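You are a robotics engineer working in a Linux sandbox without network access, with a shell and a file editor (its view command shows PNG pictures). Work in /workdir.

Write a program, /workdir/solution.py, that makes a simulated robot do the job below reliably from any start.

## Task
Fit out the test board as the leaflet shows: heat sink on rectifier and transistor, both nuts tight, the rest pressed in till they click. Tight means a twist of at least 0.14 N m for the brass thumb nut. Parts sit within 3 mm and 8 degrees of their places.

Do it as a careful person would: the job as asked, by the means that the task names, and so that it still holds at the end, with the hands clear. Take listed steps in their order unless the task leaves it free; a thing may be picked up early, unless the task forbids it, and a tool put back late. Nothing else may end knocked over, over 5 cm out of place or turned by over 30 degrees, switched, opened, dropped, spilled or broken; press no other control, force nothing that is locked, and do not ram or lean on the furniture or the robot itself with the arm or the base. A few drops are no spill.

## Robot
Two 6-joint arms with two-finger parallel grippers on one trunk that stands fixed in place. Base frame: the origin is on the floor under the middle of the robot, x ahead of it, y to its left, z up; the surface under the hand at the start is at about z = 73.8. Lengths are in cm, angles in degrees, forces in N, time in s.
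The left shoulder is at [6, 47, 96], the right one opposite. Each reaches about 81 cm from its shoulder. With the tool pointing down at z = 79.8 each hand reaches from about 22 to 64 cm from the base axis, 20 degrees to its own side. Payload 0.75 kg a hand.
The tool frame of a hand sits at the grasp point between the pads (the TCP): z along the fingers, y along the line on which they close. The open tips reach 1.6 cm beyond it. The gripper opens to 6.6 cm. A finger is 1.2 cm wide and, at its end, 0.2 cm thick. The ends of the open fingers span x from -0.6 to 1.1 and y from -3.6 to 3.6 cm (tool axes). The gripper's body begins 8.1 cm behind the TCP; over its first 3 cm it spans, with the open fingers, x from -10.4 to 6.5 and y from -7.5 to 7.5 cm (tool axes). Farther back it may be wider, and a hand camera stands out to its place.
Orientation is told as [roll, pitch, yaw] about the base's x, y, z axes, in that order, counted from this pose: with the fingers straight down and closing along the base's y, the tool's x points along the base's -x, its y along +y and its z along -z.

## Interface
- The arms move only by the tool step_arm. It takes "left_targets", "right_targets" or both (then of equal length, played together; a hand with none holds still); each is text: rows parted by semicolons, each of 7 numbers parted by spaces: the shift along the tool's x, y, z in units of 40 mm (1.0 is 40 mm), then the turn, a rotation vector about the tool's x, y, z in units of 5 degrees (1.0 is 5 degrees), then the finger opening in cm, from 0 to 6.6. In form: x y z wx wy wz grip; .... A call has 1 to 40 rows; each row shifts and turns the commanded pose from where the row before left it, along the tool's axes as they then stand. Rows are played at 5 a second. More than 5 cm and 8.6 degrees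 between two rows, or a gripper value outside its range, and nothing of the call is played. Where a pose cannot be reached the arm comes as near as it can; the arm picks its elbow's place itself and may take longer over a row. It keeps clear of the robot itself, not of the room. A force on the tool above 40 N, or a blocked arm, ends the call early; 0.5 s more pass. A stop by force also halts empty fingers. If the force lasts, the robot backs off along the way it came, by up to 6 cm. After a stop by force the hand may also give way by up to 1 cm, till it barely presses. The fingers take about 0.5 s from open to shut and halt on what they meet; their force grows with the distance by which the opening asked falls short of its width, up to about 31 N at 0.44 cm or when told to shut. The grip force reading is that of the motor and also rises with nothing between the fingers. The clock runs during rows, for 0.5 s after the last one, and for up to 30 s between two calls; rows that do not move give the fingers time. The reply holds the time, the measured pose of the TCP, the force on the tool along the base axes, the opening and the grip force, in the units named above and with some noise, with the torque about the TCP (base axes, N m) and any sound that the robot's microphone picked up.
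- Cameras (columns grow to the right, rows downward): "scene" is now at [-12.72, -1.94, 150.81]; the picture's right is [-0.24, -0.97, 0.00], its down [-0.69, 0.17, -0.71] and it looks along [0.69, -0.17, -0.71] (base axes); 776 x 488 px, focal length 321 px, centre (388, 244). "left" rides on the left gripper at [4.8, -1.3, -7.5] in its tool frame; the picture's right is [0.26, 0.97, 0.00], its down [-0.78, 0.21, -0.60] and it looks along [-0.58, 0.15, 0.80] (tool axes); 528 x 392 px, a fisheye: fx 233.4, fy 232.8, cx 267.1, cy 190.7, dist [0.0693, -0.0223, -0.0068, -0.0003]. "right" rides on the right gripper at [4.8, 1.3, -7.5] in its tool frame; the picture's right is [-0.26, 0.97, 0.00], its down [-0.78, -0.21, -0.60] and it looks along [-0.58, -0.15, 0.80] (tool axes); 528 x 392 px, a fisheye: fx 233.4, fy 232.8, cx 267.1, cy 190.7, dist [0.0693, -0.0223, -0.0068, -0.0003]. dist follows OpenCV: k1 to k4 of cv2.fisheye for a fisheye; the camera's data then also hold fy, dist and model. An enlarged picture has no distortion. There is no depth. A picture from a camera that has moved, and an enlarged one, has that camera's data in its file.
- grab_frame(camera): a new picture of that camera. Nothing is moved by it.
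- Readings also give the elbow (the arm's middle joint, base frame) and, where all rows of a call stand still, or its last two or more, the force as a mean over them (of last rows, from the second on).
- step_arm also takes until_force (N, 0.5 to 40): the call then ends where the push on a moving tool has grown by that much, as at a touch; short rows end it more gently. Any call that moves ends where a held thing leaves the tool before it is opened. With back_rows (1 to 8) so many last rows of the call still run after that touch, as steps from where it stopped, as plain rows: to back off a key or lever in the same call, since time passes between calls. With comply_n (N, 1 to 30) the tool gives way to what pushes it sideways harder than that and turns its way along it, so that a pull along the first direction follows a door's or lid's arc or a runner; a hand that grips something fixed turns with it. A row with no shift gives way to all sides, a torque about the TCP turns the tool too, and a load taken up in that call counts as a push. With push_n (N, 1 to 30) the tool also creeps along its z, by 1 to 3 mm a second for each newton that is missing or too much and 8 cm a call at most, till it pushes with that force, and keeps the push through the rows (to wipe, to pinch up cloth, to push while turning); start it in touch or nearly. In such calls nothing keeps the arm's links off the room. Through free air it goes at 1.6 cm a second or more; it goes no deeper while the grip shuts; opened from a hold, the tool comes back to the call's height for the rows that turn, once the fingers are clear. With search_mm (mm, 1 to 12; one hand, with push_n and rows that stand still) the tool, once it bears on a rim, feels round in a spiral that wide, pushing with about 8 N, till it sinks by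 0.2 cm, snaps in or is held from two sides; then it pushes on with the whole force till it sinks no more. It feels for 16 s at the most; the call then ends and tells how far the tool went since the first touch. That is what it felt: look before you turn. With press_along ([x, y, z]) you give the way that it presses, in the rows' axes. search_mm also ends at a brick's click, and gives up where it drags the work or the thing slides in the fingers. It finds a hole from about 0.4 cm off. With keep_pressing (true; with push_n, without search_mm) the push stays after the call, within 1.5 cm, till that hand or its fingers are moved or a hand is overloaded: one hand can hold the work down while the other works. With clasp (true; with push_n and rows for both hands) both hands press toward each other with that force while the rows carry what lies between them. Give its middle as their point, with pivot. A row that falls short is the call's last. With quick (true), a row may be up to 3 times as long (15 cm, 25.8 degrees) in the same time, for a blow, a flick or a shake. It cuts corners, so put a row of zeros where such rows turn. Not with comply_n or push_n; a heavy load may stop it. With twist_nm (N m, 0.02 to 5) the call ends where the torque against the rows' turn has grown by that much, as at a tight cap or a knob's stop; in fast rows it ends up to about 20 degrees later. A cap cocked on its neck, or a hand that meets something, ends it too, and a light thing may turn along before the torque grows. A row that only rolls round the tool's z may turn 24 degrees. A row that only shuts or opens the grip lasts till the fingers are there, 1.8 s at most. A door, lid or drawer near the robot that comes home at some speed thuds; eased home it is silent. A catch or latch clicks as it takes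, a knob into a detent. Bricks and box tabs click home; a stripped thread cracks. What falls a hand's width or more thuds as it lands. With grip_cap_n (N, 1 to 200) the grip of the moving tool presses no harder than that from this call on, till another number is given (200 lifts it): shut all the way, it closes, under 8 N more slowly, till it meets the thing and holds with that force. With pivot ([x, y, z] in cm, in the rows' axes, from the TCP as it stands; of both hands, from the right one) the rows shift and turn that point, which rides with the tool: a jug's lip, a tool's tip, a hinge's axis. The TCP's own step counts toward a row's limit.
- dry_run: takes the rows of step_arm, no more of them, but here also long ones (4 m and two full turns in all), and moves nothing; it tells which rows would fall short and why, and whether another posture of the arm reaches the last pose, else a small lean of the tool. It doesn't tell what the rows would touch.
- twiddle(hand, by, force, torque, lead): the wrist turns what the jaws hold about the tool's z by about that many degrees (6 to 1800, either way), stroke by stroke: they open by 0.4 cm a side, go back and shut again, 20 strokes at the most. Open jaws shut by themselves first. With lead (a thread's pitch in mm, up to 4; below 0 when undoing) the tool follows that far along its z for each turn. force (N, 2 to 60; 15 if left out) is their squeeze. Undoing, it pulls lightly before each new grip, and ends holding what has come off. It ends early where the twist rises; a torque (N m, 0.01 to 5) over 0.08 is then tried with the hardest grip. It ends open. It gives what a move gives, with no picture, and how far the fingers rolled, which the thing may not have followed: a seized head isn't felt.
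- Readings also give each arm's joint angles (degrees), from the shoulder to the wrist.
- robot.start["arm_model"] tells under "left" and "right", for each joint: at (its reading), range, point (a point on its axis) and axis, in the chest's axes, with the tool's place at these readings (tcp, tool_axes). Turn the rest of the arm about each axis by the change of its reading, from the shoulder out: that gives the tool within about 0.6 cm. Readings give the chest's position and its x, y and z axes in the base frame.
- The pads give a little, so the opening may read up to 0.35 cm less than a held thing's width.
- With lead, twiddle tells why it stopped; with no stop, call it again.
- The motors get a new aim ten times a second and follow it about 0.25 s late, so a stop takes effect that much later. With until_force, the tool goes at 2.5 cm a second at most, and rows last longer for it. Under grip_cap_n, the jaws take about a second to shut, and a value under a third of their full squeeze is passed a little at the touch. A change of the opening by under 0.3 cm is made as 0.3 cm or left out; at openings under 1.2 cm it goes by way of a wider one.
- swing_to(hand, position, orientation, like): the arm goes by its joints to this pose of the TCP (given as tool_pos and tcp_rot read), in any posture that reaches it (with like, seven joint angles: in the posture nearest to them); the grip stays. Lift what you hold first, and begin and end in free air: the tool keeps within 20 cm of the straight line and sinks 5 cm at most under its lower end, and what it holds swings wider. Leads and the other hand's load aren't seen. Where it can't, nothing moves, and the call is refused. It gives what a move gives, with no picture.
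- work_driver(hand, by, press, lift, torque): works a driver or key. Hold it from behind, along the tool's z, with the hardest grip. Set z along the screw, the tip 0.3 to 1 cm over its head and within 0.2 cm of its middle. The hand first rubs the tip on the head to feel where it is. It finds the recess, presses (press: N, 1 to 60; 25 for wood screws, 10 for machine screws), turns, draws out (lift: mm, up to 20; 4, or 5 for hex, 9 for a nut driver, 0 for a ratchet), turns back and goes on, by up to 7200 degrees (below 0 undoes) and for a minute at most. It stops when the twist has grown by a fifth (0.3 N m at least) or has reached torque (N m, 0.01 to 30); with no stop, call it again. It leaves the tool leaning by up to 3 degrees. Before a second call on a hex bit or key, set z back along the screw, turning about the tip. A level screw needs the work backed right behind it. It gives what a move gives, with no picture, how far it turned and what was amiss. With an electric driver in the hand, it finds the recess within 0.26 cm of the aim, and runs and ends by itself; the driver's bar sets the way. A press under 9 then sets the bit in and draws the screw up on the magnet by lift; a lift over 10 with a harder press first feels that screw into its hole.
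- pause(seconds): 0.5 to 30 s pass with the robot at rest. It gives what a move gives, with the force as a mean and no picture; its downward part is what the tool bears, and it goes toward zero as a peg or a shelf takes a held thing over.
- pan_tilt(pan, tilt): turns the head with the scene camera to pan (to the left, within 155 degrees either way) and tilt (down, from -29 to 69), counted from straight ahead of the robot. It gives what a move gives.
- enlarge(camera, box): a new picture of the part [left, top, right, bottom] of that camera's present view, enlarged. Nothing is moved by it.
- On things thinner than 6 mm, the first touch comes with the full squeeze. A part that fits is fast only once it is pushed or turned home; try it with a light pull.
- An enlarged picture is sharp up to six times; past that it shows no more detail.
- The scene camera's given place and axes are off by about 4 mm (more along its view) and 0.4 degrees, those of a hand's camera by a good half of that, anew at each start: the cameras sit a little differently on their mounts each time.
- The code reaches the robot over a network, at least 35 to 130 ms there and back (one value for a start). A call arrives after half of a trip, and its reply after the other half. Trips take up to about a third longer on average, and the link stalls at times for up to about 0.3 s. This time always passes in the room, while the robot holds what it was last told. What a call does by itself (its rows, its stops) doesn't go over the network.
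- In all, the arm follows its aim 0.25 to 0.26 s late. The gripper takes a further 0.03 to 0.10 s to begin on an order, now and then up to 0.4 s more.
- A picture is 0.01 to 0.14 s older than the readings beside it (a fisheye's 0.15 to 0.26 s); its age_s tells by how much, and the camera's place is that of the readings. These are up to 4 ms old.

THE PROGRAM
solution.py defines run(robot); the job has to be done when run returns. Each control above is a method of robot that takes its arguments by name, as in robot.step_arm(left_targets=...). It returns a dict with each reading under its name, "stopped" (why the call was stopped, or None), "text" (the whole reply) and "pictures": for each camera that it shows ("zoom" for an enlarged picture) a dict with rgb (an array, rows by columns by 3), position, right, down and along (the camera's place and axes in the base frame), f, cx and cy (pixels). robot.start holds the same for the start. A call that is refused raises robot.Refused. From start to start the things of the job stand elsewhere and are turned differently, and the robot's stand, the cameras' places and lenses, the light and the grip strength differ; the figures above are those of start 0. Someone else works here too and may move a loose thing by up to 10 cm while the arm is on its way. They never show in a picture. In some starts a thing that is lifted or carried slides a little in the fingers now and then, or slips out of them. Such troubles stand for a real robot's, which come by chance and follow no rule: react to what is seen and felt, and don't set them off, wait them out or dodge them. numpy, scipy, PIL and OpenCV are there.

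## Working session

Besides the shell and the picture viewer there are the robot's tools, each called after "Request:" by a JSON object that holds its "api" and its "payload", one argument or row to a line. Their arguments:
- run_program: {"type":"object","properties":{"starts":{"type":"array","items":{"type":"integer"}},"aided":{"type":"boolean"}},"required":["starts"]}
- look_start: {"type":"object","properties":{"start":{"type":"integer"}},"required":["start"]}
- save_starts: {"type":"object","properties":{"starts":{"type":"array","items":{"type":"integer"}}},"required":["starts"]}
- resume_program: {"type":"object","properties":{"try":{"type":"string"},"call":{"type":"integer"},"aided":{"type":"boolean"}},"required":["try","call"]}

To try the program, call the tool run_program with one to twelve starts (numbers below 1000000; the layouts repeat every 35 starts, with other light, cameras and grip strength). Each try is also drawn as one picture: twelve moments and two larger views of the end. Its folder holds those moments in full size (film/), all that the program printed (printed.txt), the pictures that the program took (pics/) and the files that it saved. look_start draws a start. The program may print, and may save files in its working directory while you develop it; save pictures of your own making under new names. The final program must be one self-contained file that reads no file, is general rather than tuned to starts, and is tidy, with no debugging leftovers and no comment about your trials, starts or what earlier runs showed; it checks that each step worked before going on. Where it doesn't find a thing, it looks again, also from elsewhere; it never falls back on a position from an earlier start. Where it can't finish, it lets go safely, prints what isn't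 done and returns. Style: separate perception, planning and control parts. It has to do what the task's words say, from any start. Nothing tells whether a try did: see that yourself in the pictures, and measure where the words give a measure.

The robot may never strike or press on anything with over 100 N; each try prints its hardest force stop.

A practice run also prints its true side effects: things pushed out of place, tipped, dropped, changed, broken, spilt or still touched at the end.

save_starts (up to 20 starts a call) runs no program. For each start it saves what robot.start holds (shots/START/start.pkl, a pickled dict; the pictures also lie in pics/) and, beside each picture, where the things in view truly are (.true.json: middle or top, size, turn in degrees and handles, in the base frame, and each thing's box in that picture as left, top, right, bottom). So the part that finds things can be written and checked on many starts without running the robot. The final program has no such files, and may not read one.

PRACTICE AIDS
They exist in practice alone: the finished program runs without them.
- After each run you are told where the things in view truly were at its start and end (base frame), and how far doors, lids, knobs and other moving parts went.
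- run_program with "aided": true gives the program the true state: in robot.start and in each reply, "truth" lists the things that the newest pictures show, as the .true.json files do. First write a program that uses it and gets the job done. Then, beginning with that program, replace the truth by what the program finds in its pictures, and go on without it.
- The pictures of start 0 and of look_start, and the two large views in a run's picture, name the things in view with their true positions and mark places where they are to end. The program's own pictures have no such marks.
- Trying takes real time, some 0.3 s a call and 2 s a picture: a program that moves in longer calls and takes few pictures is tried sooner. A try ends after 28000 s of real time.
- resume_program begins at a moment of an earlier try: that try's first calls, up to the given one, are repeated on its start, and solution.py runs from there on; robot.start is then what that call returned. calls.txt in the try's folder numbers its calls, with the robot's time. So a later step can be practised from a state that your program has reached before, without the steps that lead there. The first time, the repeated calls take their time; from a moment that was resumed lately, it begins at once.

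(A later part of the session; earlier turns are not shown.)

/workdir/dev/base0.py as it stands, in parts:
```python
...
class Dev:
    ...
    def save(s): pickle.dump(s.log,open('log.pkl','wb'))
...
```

Request:
{"api": "run_program", "payload": {
  "starts": [0],
  "aided": true
}}

```text
start 0: the program ran to its end; ended at 193 s after 141 calls; force stops 0; side effects: none; picture: runs/005_start0/film.png
truly, at the start (base frame, cm): bridge rectifier middle [44.8, -14.9, 74.4], turned 29.0 degrees; power transistor middle [54.3, 32.8, 74.4], turned -159.0 degrees; long heat sink middle [40.2, 7.7, 75.0], turned -81.0 degrees; choke coil middle [53.7, -29.8, 74.7], turned -70.0 degrees; black box capacitor middle [35.3, -25.6, 74.6], turned -30.0 degrees; black box capacitor middle [39.4, 25.9, 74.6], turned 79.0 degrees; grey box capacitor middle [34.1, -6.9, 74.9], turned -103.0 degrees; small transformer middle [50.1, -11.3, 75.1], turned 130.0 degrees; yellow box capacitor middle [38.9, 20.2, 74.4], turned -89.0 degrees; plug-in relay middle [36.8, -13.6, 74.8], turned -180.0 degrees; blue can capacitor middle [44.4, 21.4, 74.6], turned 177.0 degrees; blue can capacitor middle [43.4, -27.0, 74.6], turned 176.0 degrees; purple can capacitor middle [48.6, 22.2, 74.4], turned 43.0 degrees; fuse carrier middle [37.7, -33.3, 74.3], turned 17.0 degrees; control card middle [46.1, -34.1, 74.0], turned 10.0 degrees; round buzzer middle [44.9, -23.2, 74.5], turned -141.0 degrees
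truly, at the end (base frame, cm): bridge rectifier middle [44.8, -14.9, 74.4], turned 29.0 degrees; power transistor middle [54.3, 32.8, 74.4], turned -159.0 degrees; long heat sink middle [40.2, 7.7, 75.0], turned -81.0 degrees; choke coil middle [53.7, -29.8, 74.7], turned -70.0 degrees; black box capacitor middle [35.3, -25.6, 74.6], turned -30.0 degrees; black box capacitor middle [39.4, 25.9, 74.6], turned 79.0 degrees; grey box capacitor middle [34.1, -6.9, 74.9], turned -103.0 degrees; small transformer middle [50.1, -11.3, 75.1], turned 130.0 degrees; yellow box capacitor middle [38.9, 20.2, 74.4], turned -89.0 degrees; plug-in relay middle [36.8, -13.6, 74.8], turned -180.0 degrees; blue can capacitor middle [44.4, 21.4, 74.6], turned 177.0 degrees; blue can capacitor middle [43.4, -27.0, 74.6], turned 176.0 degrees; purple can capacitor middle [48.6, 22.2, 74.4], turned 43.0 degrees; fuse carrier middle [37.7, -33.3, 74.3], turned 17.0 degrees; control card middle [46.1, -34.1, 74.0], turned 10.0 degrees; round buzzer middle [44.9, -23.2, 74.5], turned -141.0 degrees
 -1.88] [ 2.   2.6 10.6] q [24.3, 28.9, 0.0, 95.0, 3.2, 58.0, 12.0] F [-0.2, 1.3, -3.9] w 6.6 0.1 None
right t 156.0 cmd [ 43.4  -25.58  81.41] err [ 2.55 -1.28 -0.73] [ 2.3  1.2 10.6] q [31.8, 34.4, 0.0, 90.6, -12.9, 61.1, 117.9] F [-5.8, -4.8, 1.2] w 6.6 0.0 None
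right t 157.5 cmd [ 43.4  -25.58  84.41] err [ 2.24 -1.5  -1.86] [ 1.6  2.3 10.2] q [31.8, 32.6, 0.0, 89.7, -12.6, 65.0, 117.4] F [-0.2, 0.0, -3.8] w 6.6 0.1 None
right t 161.3 cmd [ 37.7 -33.3  81.3] err [ 4.11 -1.59 -1.34] [ 2.4  1.5 10.9] q [17.3, 22.9, 0.0, 112.6, 3.7, 45.6, 3.8] F [5.0, 2.5, -2.7] w 6.6 0.0 None
right t 162.8 cmd [ 37.7 -33.3  84.3] err [ 3.61 -1.85 -1.71] [ 2.3  2.3 11. ] q [17.1, 19.1, 0.0, 112.4, 3.5, 50.4, 3.8] F [-0.3, -0.1, -3.6] w 6.6 0.1 None
right t 166.6 cmd [ 37.7  -31.88  81.11] err [ 3.74 -2.09 -0.87] [ 2.4  1.1 10.4] q [26.4, 24.3, 0.0, 110.6, -15.3, 50.5, 116.1] F [-4.4, -3.2, 1.6] w 6.6 0.1 None
right t 168.0 cmd [ 37.7  -31.88  84.11] err [ 3.5  -2.26 -1.7 ] [ 1.8  2.1 10.1] q [26.4, 21.7, 0.0, 109.6, -14.5, 55.1, 115.0] F [0.7, -0.4, -4.8] w 6.6 0.1 None
right t 171.9 cmd [ 46.1 -34.1  81. ] err [ 3.76  0.04 -1.13] [ 2.5  1.1 10.4] q [15.3, 34.1, 0.0, 92.1, 3.2, 54.7, 3.0] F [-6.8, -0.4, 1.5] w 6.6 0.0 None
right t 173.3 cmd [ 46.1 -34.1  84. ] err [ 3.43 -0.17 -2.22] [ 2.2  2.6 10.5] q [15.1, 32.2, 0.0, 91.1, 3.1, 59.0, 3.0] F [-0.1, -0.2, -3.1] w 6.6 0.0 None
right t 177.2 cmd [ 46.1  -32.68  80.81] err [ 3.7  -0.63 -1.  ] [ 2.3  1.4 10.3] q [22.6, 36.2, 0.0, 89.2, -14.0, 59.2, 109.8] F [-5.3, -3.3, 1.5] w 6.6 0.0 None
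right t 178.7 cmd [ 46.1  -32.68  83.81] err [ 3.36 -0.82 -2.16] [1.8 2.4 9.9] q [22.6, 34.3, 0.0, 88.6, -13.7, 62.8, 109.2] F [-0.5, 0.3, -3.2] w 6.6 0.1 None
right t 182.5 cmd [ 44.9 -23.2  81.5] err [ 2.04 -0.99 -0.69] [ 2.1  1.4 10.1] q [28.1, 34.7, 0.0, 88.7, 2.9, 57.2, 16.3] F [-6.8, -3.4, 0.6] w 6.6 0.0 None
right t 184.0 cmd [ 44.9 -23.2  84.5] err [ 1.71 -1.15 -1.9 ] [ 1.6  2.8 10.3] q [28.1, 33.1, 0.0, 87.6, 2.9, 61.3, 16.3] F [0.5, 0.1, -3.8] w 6.6 0.0 None
right t 187.8 cmd [ 44.9  -21.78  81.31] err [ 1.87 -1.06 -0.62] [ 2.1  1.3 10.4] q [35.3, 39.3, 0.0, 81.3, -12.2, 66.3, 120.2] F [-5.8, -4.0, 0.8] w 6.6 0.1 None
right t 189.2 cmd [ 44.9  -21.78  84.31] err [ 1.53 -1.33 -1.77] [ 1.2  2.4 10.1] q [35.3, 37.7, 0.0, 80.5, -12.0, 70.1, 119.8] F [-1.1, -0.3, -2.0] w 6.6 0.0 None
right t 192.8 cmd [ 35. -44. 108.] err [ 6.5  -3.06 -2.23] [ 2.7  2.2 10.2] q [-1.5, 0.7, 0.0, 89.7, 2.5, 92.1, -11.8] F [0.4, 1.3, -3.3] w 6.6 0.0 None
```

```bash
cd /workdir; cut -c1-175 runs/005_start0/printed.txt | sed -n '2,42p'; python3 - <<'EOF'
import pickle,numpy as np
from PIL import Image
L=pickle.load(open('runs/005_start0/log.pkl','rb'))
ims=[(t,r['pictures']['zoom']['rgb']) for t,r,c in L if t.startswith('part')]
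print([t for t,_ in ims])
for b in range(3):
    W=Image.new('RGB',(400*4,400*3))
    for i,(t,m) in enumerate(ims[b*12:b*12+12]): W.paste(Image.fromarray(m).resize((400,400),Image.LANCZOS),((i%4)*400,(i//4)*400))
    W.save(f'pics/p{b}.png')
EOF
```

```text
left t 2.6 cmd [ 35.  44. 108.] err [ 0.13 -0.02 -0.13] [-0.4  0.2  0.1] q [5.6, -12.4, 0.0, 100.0, 0.4, 92.6, 5.7] F [5.5, -0.5, 2.8] w 6.6 0.0 None
right t 6.2 cmd [ 30. -42. 108.] err [ 0.    0.   -0.13] [ 0.9 -0.2 -0.1] q [11.1, -21.7, 0.0, 108.3, 0.8, 93.1, 11.1] F [3.3, 1.8, 2.9] w 6.6 0.0 None
left t 10.0 cmd [54.3 32.8 81.4] err [-0.24 -0.02 -0.05] [-0.3  0.5 -0.1] q [16.3, 39.6, 0.0, 78.2, 0.5, 62.6, 16.0] F [-6.3, 3.0, 1.7] w 6.6 0.1 None
left t 11.5 cmd [54.3 32.8 84.4] err [-0.51  0.06 -1.31] [ 0.1  1.7 -0.1] q [16.3, 38.4, 0.0, 76.8, 0.5, 66.6, 16.0] F [0.1, 0.3, -3.8] w 6.6 0.1 None
left t 15.3 cmd [54.3  31.38 81.21] err [-0.18  0.03 -0.08] [-0.6  0.4 -0.2] q [23.1, 44.5, 0.0, 70.7, -13.8, 71.4, 117.9] F [-7.3, 3.0, 2.2] w 6.6 0.0 None
left t 16.8 cmd [54.3  31.38 84.21] err [-0.47  0.25 -1.33] [0.2 1.5 0.3] q [23.1, 43.3, 0.0, 69.4, -13.7, 75.3, 117.5] F [-0.9, 0.6, -3.8] w 6.6 0.1 None
left t 20.6 cmd [40.2  7.7 82. ] err [-0.07  0.32  0.  ] [0.3 0.1 0.2] q [48.9, 42.1, 0.0, 72.1, -0.2, 66.1, 49.0] F [-5.5, 6.1, 0.8] w 6.6 0.1 None
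left t 22.1 cmd [40.2  7.7 85. ] err [-0.19  0.49 -1.31] [1.4 0.9 0.2] q [48.8, 41.3, 0.0, 70.2, -0.2, 70.2, 49.0] F [0.6, -0.2, -3.3] w 6.6 0.1 None
left t 26.0 cmd [40.2   6.28 81.81] err [ 0.16  0.23 -0.01] [ 0.4  0.1 -0.4] q [53.1, 55.4, 0.0, 48.1, -9.2, 88.8, 143.9] F [-7.0, 9.2, 1.2] w 6.6 0.0 None
left t 27.5 cmd [40.2   6.28 84.81] err [-0.07  0.48 -1.53] [1.8 0.9 0.1] q [53.2, 55.3, 0.0, 45.9, -9.2, 92.9, 143.8] F [0.7, 0.3, -3.2] w 6.6 0.2 None
left t 31.3 cmd [39.4 25.9 81.6] err [ 0.   -0.22 -0.43] [ 0.2  0.6 -0. ] q [32.5, 23.6, 0.0, 108.2, 0.3, 48.9, 32.2] F [4.8, -3.0, -2.3] w 6.6 0.1 None
left t 32.8 cmd [39.4 25.9 84.6] err [-0.44  0.05 -0.78] [ 0.5  1.1 -0. ] q [32.5, 20.0, 0.0, 107.8, 0.2, 53.5, 32.2] F [-0.1, -0.3, -3.8] w 6.6 0.0 None
left t 36.6 cmd [39.4  24.48 81.41] err [-0.01  0.17  0.09] [ 0.   0.1 -0.2] q [39.5, 28.9, 0.0, 99.4, -13.0, 62.0, 136.4] F [-5.0, 4.2, 0.5] w 6.6 0.1 None
left t 38.1 cmd [39.4  24.48 84.41] err [-0.22  0.43 -0.85] [0.9 0.8 0.3] q [39.5, 26.8, 0.0, 98.4, -12.7, 66.1, 135.9] F [0.0, 0.2, -3.5] w 6.6 0.1 None
left t 41.9 cmd [38.9 20.2 81.4] err [-0.14  0.02  0.13] [ 0.1 -0.  -0.1] q [39.3, 26.7, 0.0, 101.6, 0.0, 51.8, 39.1] F [-4.7, 3.6, 1.1] w 6.6 0.1 None
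left t 43.4 cmd [38.9 20.2 84.4] err [-0.3  0.2 -0.8] [ 0.8  1.  -0.1] q [39.2, 24.7, 0.0, 100.3, 0.0, 56.3, 39.1] F [-0.2, -0.9, -3.9] w 6.6 0.0 None
left t 47.2 cmd [38.9  18.78 81.21] err [0.08 0.19 0.12] [0.2 0.  0. ] q [45.3, 34.6, 0.0, 89.3, -11.5, 67.4, 140.7] F [-4.7, 5.7, 0.4] w 6.6 0.0 None
left t 48.7 cmd [38.9  18.78 84.21] err [-0.13  0.42 -0.87] [1.2 0.8 0.3] q [45.3, 32.8, 0.0, 88.3, -11.3, 71.5, 140.2] F [0.7, -0.2, -4.0] w 6.6 0.0 None
left t 52.5 cmd [44.4 21.4 81.6] err [-0.27  0.    0.1 ] [-0.   0.3  0.1] q [33.8, 32.2, 0.0, 91.3, 0.3, 56.8, 33.7] F [-5.9, 3.9, 1.5] w 6.6 0.0 None
left t 54.0 cmd [44.4 21.4 84.6] err [-0.44  0.13 -1.06] [0.7 1.4 0.1] q [33.8, 30.7, 0.0, 89.8, 0.3, 61.1, 33.7] F [-1.1, 0.0, -3.2] w 6.6 0.0 None
left t 57.8 cmd [44.4  19.98 81.41] err [0.03 0.19 0.12] [-0.1  0.2 -0.1] q [39.7, 39.6, 0.0, 79.2, -11.9, 71.3, 134.3] F [-4.8, 3.7, 1.5] w 6.6 0.1 None
left t 59.3 cmd [44.4  19.98 84.41] err [-0.22  0.44 -1.1 ] [0.9 1.  0.3] q [39.7, 38.3, 0.0, 78.1, -11.9, 75.0, 134.1] F [-0.5, 0.3, -3.4] w 6.6 0.0 None
left t 63.1 cmd [48.6 22.2 81.4] err [-0.25 -0.1   0.11] [-0.   0.3  0.2] q [30.4, 37.6, 0.0, 81.6, 0.2, 61.1, 30.4] F [-6.4, 3.1, 0.6] w 6.6 0.0 None
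left t 64.6 cmd [48.6 22.2 84.4] err [-0.51  0.09 -1.2 ] [0.8 1.6 0.2] q [30.4, 36.4, 0.0, 80.2, 0.2, 65.2, 30.4] F [-0.5, -0.1, -3.6] w 6.6 0.2 None
left t 68.5 cmd [48.6  20.78 81.21] err [-0.01  0.09  0.05] [ 0.   0.5 -0.1] q [36.2, 45.5, 0.0, 68.5, -12.1, 75.7, 130.0] F [-3.9, 3.8, 1.3] w 6.6 0.1 None
left t 69.9 cmd [48.6  20.78 84.21] err [-0.22  0.3  -1.28] [0.9 1.4 0.4] q [36.2, 44.5, 0.0, 67.2, -12.0, 79.3, 129.7] F [-2.0, 0.6, -4.2] w 6.6 0.1 None
left t 73.8 cmd [45.5 28.  81.4] err [-0.13 -0.23 -0.61] [ 0.2  0.8 -0. ] q [26.0, 30.2, 0.0, 97.1, 0.2, 53.6, 25.8] F [5.5, -3.9, -2.3] w 6.6 0.0 None
left t 75.3 cmd [45.5 28.  84.4] err [-0.58  0.03 -0.96] [ 0.5  1.5 -0.1] q [25.9, 26.9, 0.0, 96.7, 0.2, 57.9, 25.7] F [0.0, 0.2, -4.0] w 6.6 0.0 None
left t 79.1 cmd [45.5  26.58 81.21] err [-0.1   0.11  0.13] [-0.2  0.5 -0.3] q [32.8, 34.8, 0.0, 88.8, -13.5, 65.5, 128.9] F [-5.5, 4.8, 2.2] w 6.6 0.0 None
left t 80.6 cmd [45.5  26.58 84.21] err [-0.22  0.24 -0.9 ] [0.6 1.3 0. ] q [32.8, 33.2, 0.0, 87.4, -13.2, 69.5, 128.3] F [-0.8, 0.7, -3.6] w 6.6 0.0 None
left t 84.2 cmd [ 35.  44. 108.] err [-0.14 -0.01 -0.53] [-0.5  1.1  0. ] q [5.6, -12.4, 0.0, 100.7, 0.6, 92.7, 5.6] F [1.5, -0.3, -1.8] w 6.6 0.0 None
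right t 88.2 cmd [ 44.8 -14.9  81.4] err [ 0.  -0.1  0.2] [0.4 0.3 0.2] q [39.3, 39.4, 0.0, 78.0, 0.6, 62.7, 38.9] F [-6.7, -5.0, 1.6] w 6.6 0.0 None
right t 89.7 cmd [ 44.8 -14.9  84.4] err [-0.35 -0.36 -1.11] [-0.6  1.5  0.1] q [39.3, 38.1, 0.0, 76.9, 0.5, 66.6, 38.9] F [0.0, -0.4, -4.0] w 6.6 0.1 None
right t 93.5 cmd [ 44.8  -13.48  81.21] err [ 0.1  -0.11  0.27] [ 0.1  0.2 -0.2] q [44.7, 49.3, 0.0, 60.7, -10.5, 80.9, 137.4] F [-6.8, -6.6, 0.7] w 6.6 0.1 None
right t 95.0 cmd [ 44.8  -13.48  84.21] err [-0.13 -0.35 -1.2 ] [-1.1  1.  -0.7] q [44.7, 48.6, 0.0, 59.3, -10.5, 84.5, 137.4] F [0.6, -0.6, -2.8] w 6.6 0.0 None
right t 99.0 cmd [ 53.7 -29.8  81.7] err [-0.31  0.38  0.1 ] [0.5 0.1 0.1] q [20.1, 39.7, 0.0, 77.0, 0.6, 63.2, 19.7] F [-6.6, -2.0, 1.1] w 6.6 0.0 None
right t 100.4 cmd [ 53.7 -29.8  84.7] err [-0.62  0.34 -1.32] [0.1 1.8 0.1] q [20.1, 38.8, 0.0, 75.4, 0.8, 67.4, 19.7] F [-0.6, -0.5, -3.8] w 6.6 0.0 None
right t 104.2 cmd [ 53.7  -28.38  81.51] err [-0.05  0.04  0.04] [0.5 0.4 0.1] q [26.4, 45.9, 0.0, 67.1, -13.3, 74.2, 120.6] F [-7.7, -4.6, 1.4] w 6.6 0.0 None
right t 105.7 cmd [ 53.7  -28.38  84.51] err [-0.43 -0.05 -1.33] [-0.   1.6 -0.3] q [26.4, 44.8, 0.0, 65.9, -12.9, 77.9, 120.1] F [-0.1, 0.0, -3.2] w 6.6 0.0 None
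right t 109.5 cmd [ 35.3 -25.6  81.6] err [ 0.19  0.07 -0.29] [ 0.3  0.3 -0.5] q [35.8, 18.7, 0.0, 116.2, 0.6, 45.1, 35.9] F [4.2, 3.1, -2.5] w 6.6 0.1 None
right t 111.0 cmd [ 35.3 -25.6  84.6] err [-0.33 -0.28 -0.51] [-0.1  0.8 -0.4] q [35.8, 14.5, 0.0, 116.0, 0.6, 50.2, 35.8] F [1.3, -0.4, -4.3] w 6.6 0.1 None
['part power transistor', 'part power transistor', 'part long heat sink', 'part long heat sink', 'part black box capacitor', 'part black box capacitor', 'part yellow box capacitor', 'part yellow box capacitor', 'part blue can capacitor', 'part blue can capacitor', 'part purple can capacitor', 'part purple can capacitor', 'part nut', 'part nut', 'part bridge rectifier', 'part bridge rectifier', 'part choke coil', 'part choke coil', 'part black box capacitor', 'part black box capacitor', 'part grey box capacitor', 'part grey box capacitor', 'part small transformer', 'part small transformer', 'part plug-in relay', 'part plug-in relay', 'part blue can capacitor', 'part blue can capacitor', 'part fuse carrier', 'part fuse carrier', 'part control card', 'part control card', 'part round buzzer', 'part round buzzer']
```

View /workdir/pics/p0.png

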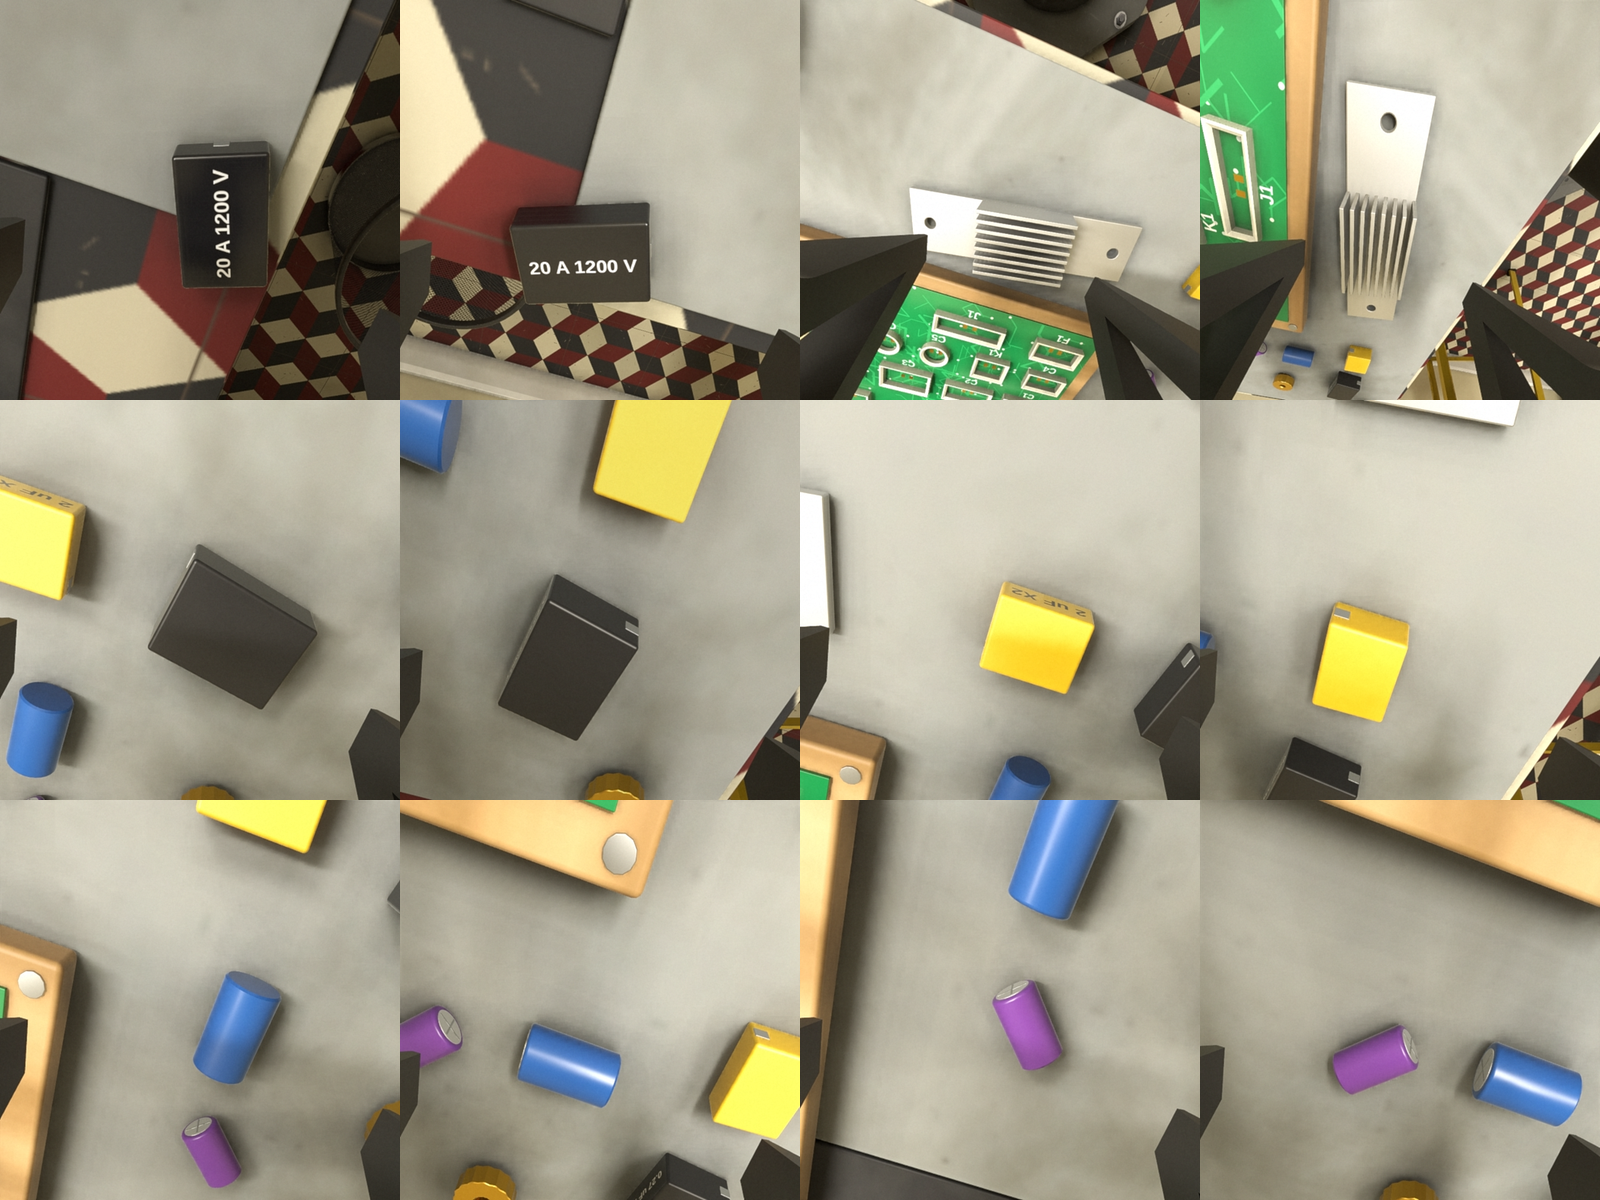

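View /workdir/pics/p1.png

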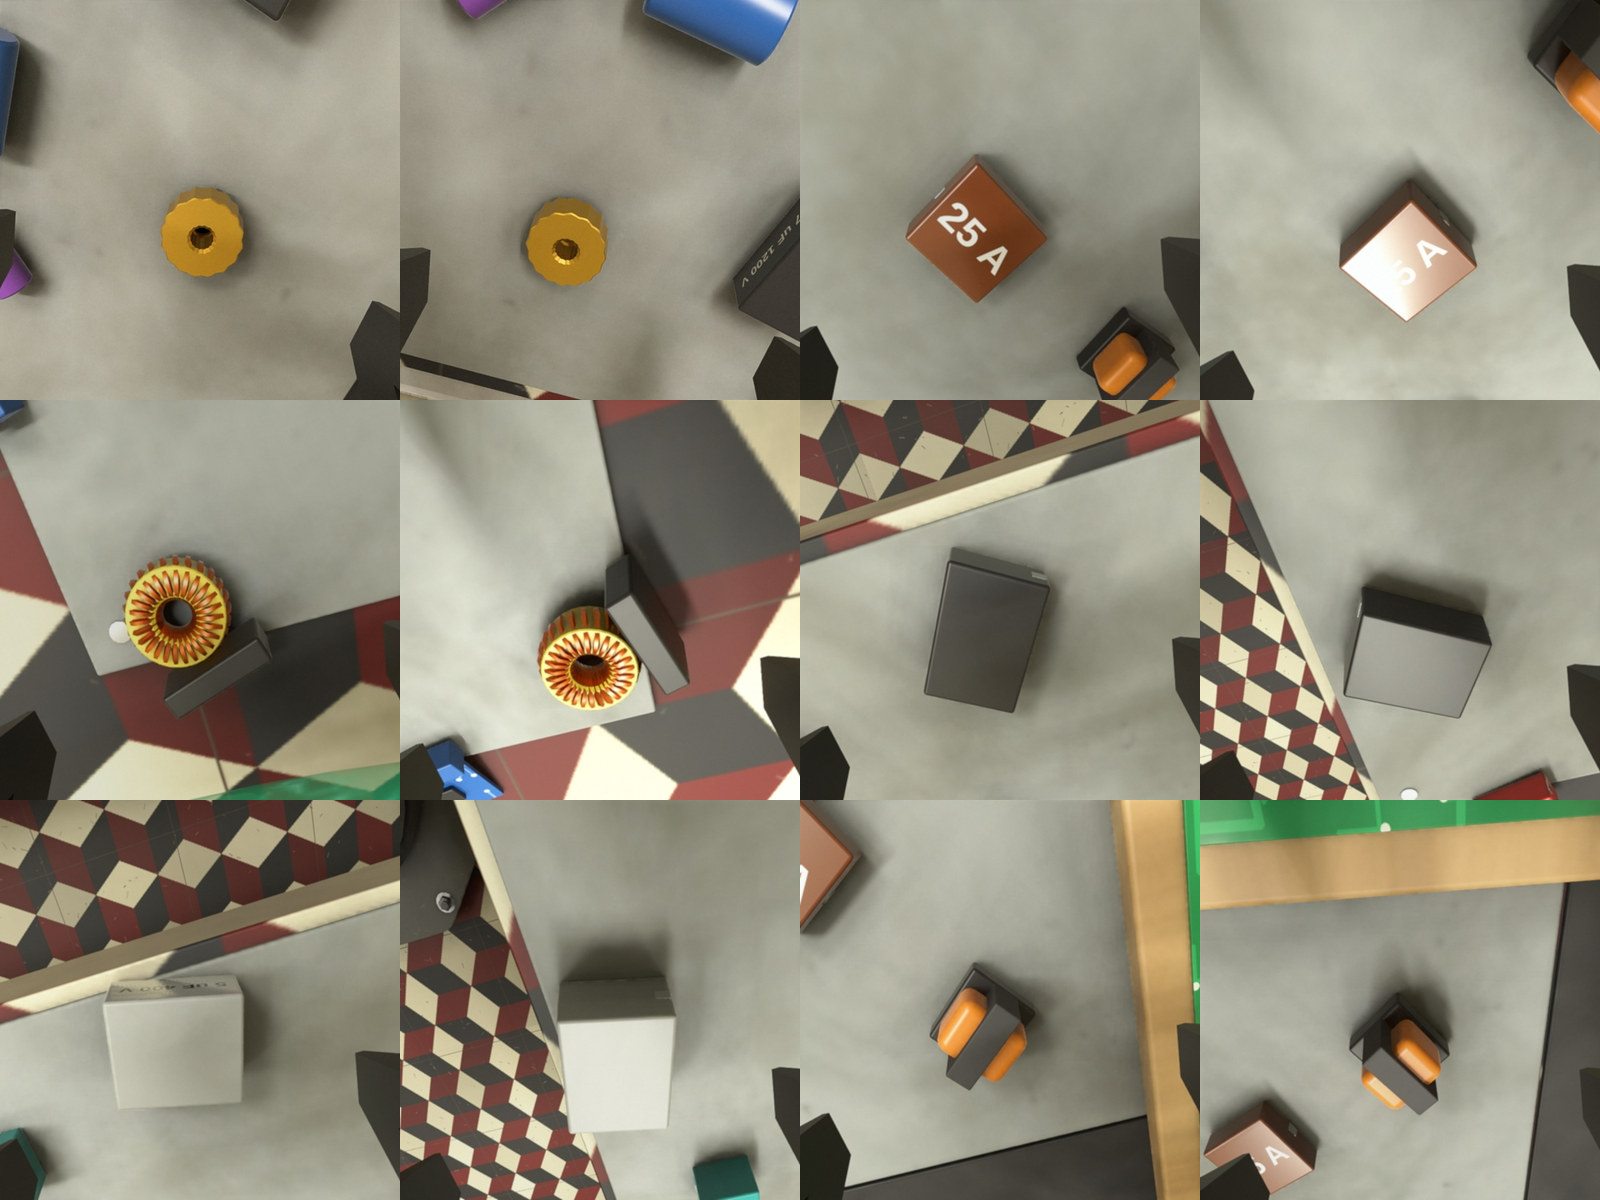

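View /workdir/pics/p2.png

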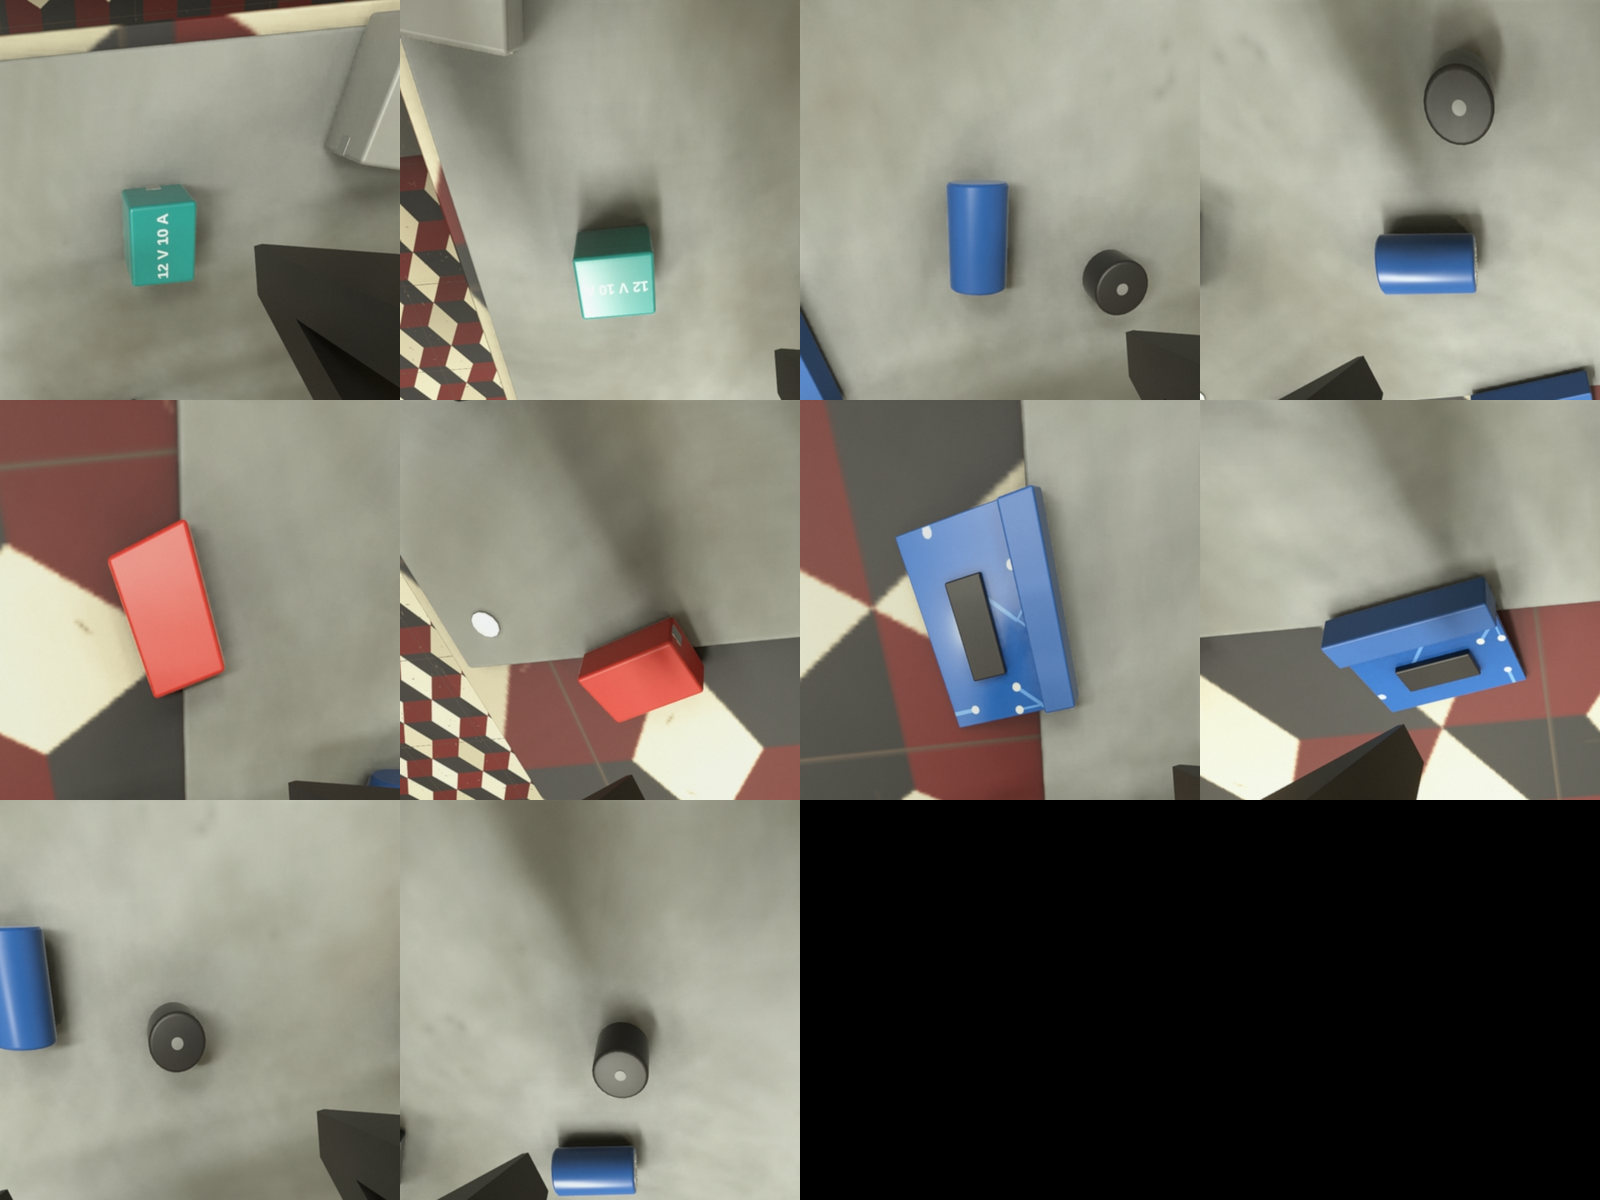

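```bash
cd /workdir; cut -c1-175 runs/005_start0/printed.txt | sed -n '43,52p'; python3 - <<'EOF'
import pickle,numpy as np
L=pickle.load(open('runs/005_start0/log.pkl','rb'))
seen=set()
for t,r,c in L:
    for l in r['text'].split('\n'):
        k=l.split(':')[0]
        if k not in seen and not t.startswith('part'): seen.add(k); print(t,'|',l[:400])
EOF
```

```text
right t 114.8 cmd [ 35.3  -24.18  81.41] err [ 0.06 -0.1   0.27] [ 0.5 -0.1  0.1] q [43.4, 24.4, 0.0, 106.9, -12.3, 59.2, 140.5] F [-2.7, -5.0, 1.8] w 6.6 0.1 None
right t 116.3 cmd [ 35.3  -24.18  84.41] err [-0.18 -0.3  -0.63] [-0.4  0.7 -0.5] q [43.4, 22.2, 0.0, 105.9, -11.7, 63.7, 140.1] F [0.5, -0.5, -3.4] w 6.6 0.0 None
right t 120.1 cmd [34.1 -6.9 81.9] err [ 0.2  -0.23  0.32] [-0.  -0.2 -0.6] q [54.7, 36.4, 0.0, 82.4, -0.1, 61.2, 55.3] F [-3.9, -6.2, 0.1] w 6.6 0.1 None
right t 121.6 cmd [34.1 -6.9 84.9] err [ 0.04 -0.42 -1.05] [-1.2  0.7 -0.5] q [54.7, 35.3, 0.0, 80.8, -0.1, 65.3, 55.2] F [-0.1, -0.5, -3.3] w 6.6 0.0 None
right t 125.4 cmd [34.1  -5.48 81.71] err [ 0.18 -0.12  0.27] [-0.   0.1  0.1] q [58.7, 48.1, 0.0, 61.9, -7.7, 82.9, 150.4] F [-4.9, -9.0, 0.5] w 6.6 0.0 None
right t 126.9 cmd [34.1  -5.48 84.71] err [ 0.05 -0.36 -1.09] [-1.3  0.8 -0.4] q [58.7, 47.4, 0.0, 60.2, -7.7, 86.8, 150.4] F [1.3, 1.7, -3.5] w 6.6 0.1 None
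right t 130.7 cmd [ 50.1 -11.3  82.1] err [-0.24  0.29  0.18] [ 0.1  0.3 -0. ] q [39.3, 53.3, 0.0, 50.1, 0.3, 76.9, 39.1] F [-9.5, -7.3, 0.8] w 6.6 0.1 None
right t 132.2 cmd [ 50.1 -11.3  85.1] err [-0.51  0.07 -1.47] [-1.   1.7  0. ] q [39.2, 53.2, 0.0, 47.6, 0.4, 81.1, 39.1] F [-0.7, 0.6, -3.4] w 6.6 0.1 None
right t 135.2 cmd [50.1  -9.88 81.91] err [ 0.19 -0.16  0.74] [ 2.2  1.2 10.6] q [43.3, 70.9, 0.0, 15.5, -10.3, 101.2, 121.2] F [-1.2, -1.0, 1.4] w 6.6 0.1 None
right t 136.3 cmd [50.1  -9.88 84.91] err [ 0.07 -0.33 -0.19] [ 2.1  1.  10.3] q [43.3, 69.8, 0.0, 13.6, -10.6, 104.0, 121.0] F [-2.3, -1.1, 1.6] w 6.6 0.0 None
move | clock: 2.6
move | left_tool_pos: [35.13, 43.98, 107.87]
move | left_tcp_rot: [-0.4, 0.2, 0.1]
move | left_ft_force: [5.5, -0.5, 2.8]
move | left_mean force: [5.2, -0.81, 2.5]
move | left_moment: [0.08, 0.09, 0.06]
move | left_width: 6.6
move | left_grasp_force: 0.0
move | left_joint angles: [5.6, -12.4, 0.0, 100.0, 0.4, 92.6, 5.7]
move | left_elbow: [5.41, 47.1, 126.58]
move | right_tool_pos: [34.61, -6.49, 98.52]
move | right_tcp_rot: [-1.1, 0.8, 0.3]
move | right_ft_force: [-0.2, -0.6, -0.4]
move | right_mean force: [-0.58, -0.46, -0.32]
move | right_moment: [-0.06, -0.03, -0.02]
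move | right_width: 6.6
move | right_grasp_force: 0.0
move | right_joint angles: [54.8, 29.7, 0.0, 61.4, 0.1, 90.2, 54.4]
move | right_elbow: [17.61, -30.6, 119.09]
move | left joints allow a turn about the tool's z of: [180.0, -170.0]
move | chest position: [-0.0, -0.01, 96.0]
move | chest axes: [[1.0, 0.0, 0.0], [0.0, 1.0, 0.0], [0.0, 0.0, 1.0]]
move | head pan, tilt: [-13.7, 45.0]
move | right joints allow a turn about the tool's z of: [160.0, -180.0]
zoom scene | 6.06 times; it has an f, cx and cy of its own
grab left | taken
move | right hand out of reach, approached as far as the arm can: row 12 (row 12: joint 2 at its end (1 is at the shoulder); short by 0.3 cm and 4.0 degrees)
```

```bash
cd /workdir; python3 - <<'EOF'
import pickle,numpy as np,cv2
L=pickle.load(open('runs/005_start0/log.pkl','rb'))
c=[r['pictures']['zoom'] for t,r,_ in L if t=='zoom scene'][0]
S=50
z=76.0
us,vs=np.meshgrid(np.arange(26*S),np.arange(21*S))
P=np.stack([53.4+10.5-vs/S,4.8+13-us/S,np.full(us.shape,z)],-1)-c['position']
zz=P@c['along']
im=cv2.remap(c['rgb'],(c['cx']+c['f']*(P@c['right'])/zz).astype('f4'),(c['cy']+c['f']*(P@c['down'])/zz).astype('f4'),cv2.INTER_CUBIC)
for i in range(0,27,1): cv2.line(im,(i*S,0),(i*S,8),(255,0,0)); cv2.putText(im,str(i-13),(i*S-8,22),0,0.4,(255,255,0))
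for i in range(0,21,1): cv2.line(im,(0,i*S+25),(8,i*S+25),(255,0,0)); cv2.putText(im,str(10-i),(10,i*S+29),0,0.4,(255,255,0))
cv2.imwrite('pics/m.png',im[...,::-1])
EOF
```

```text
(no output)
```

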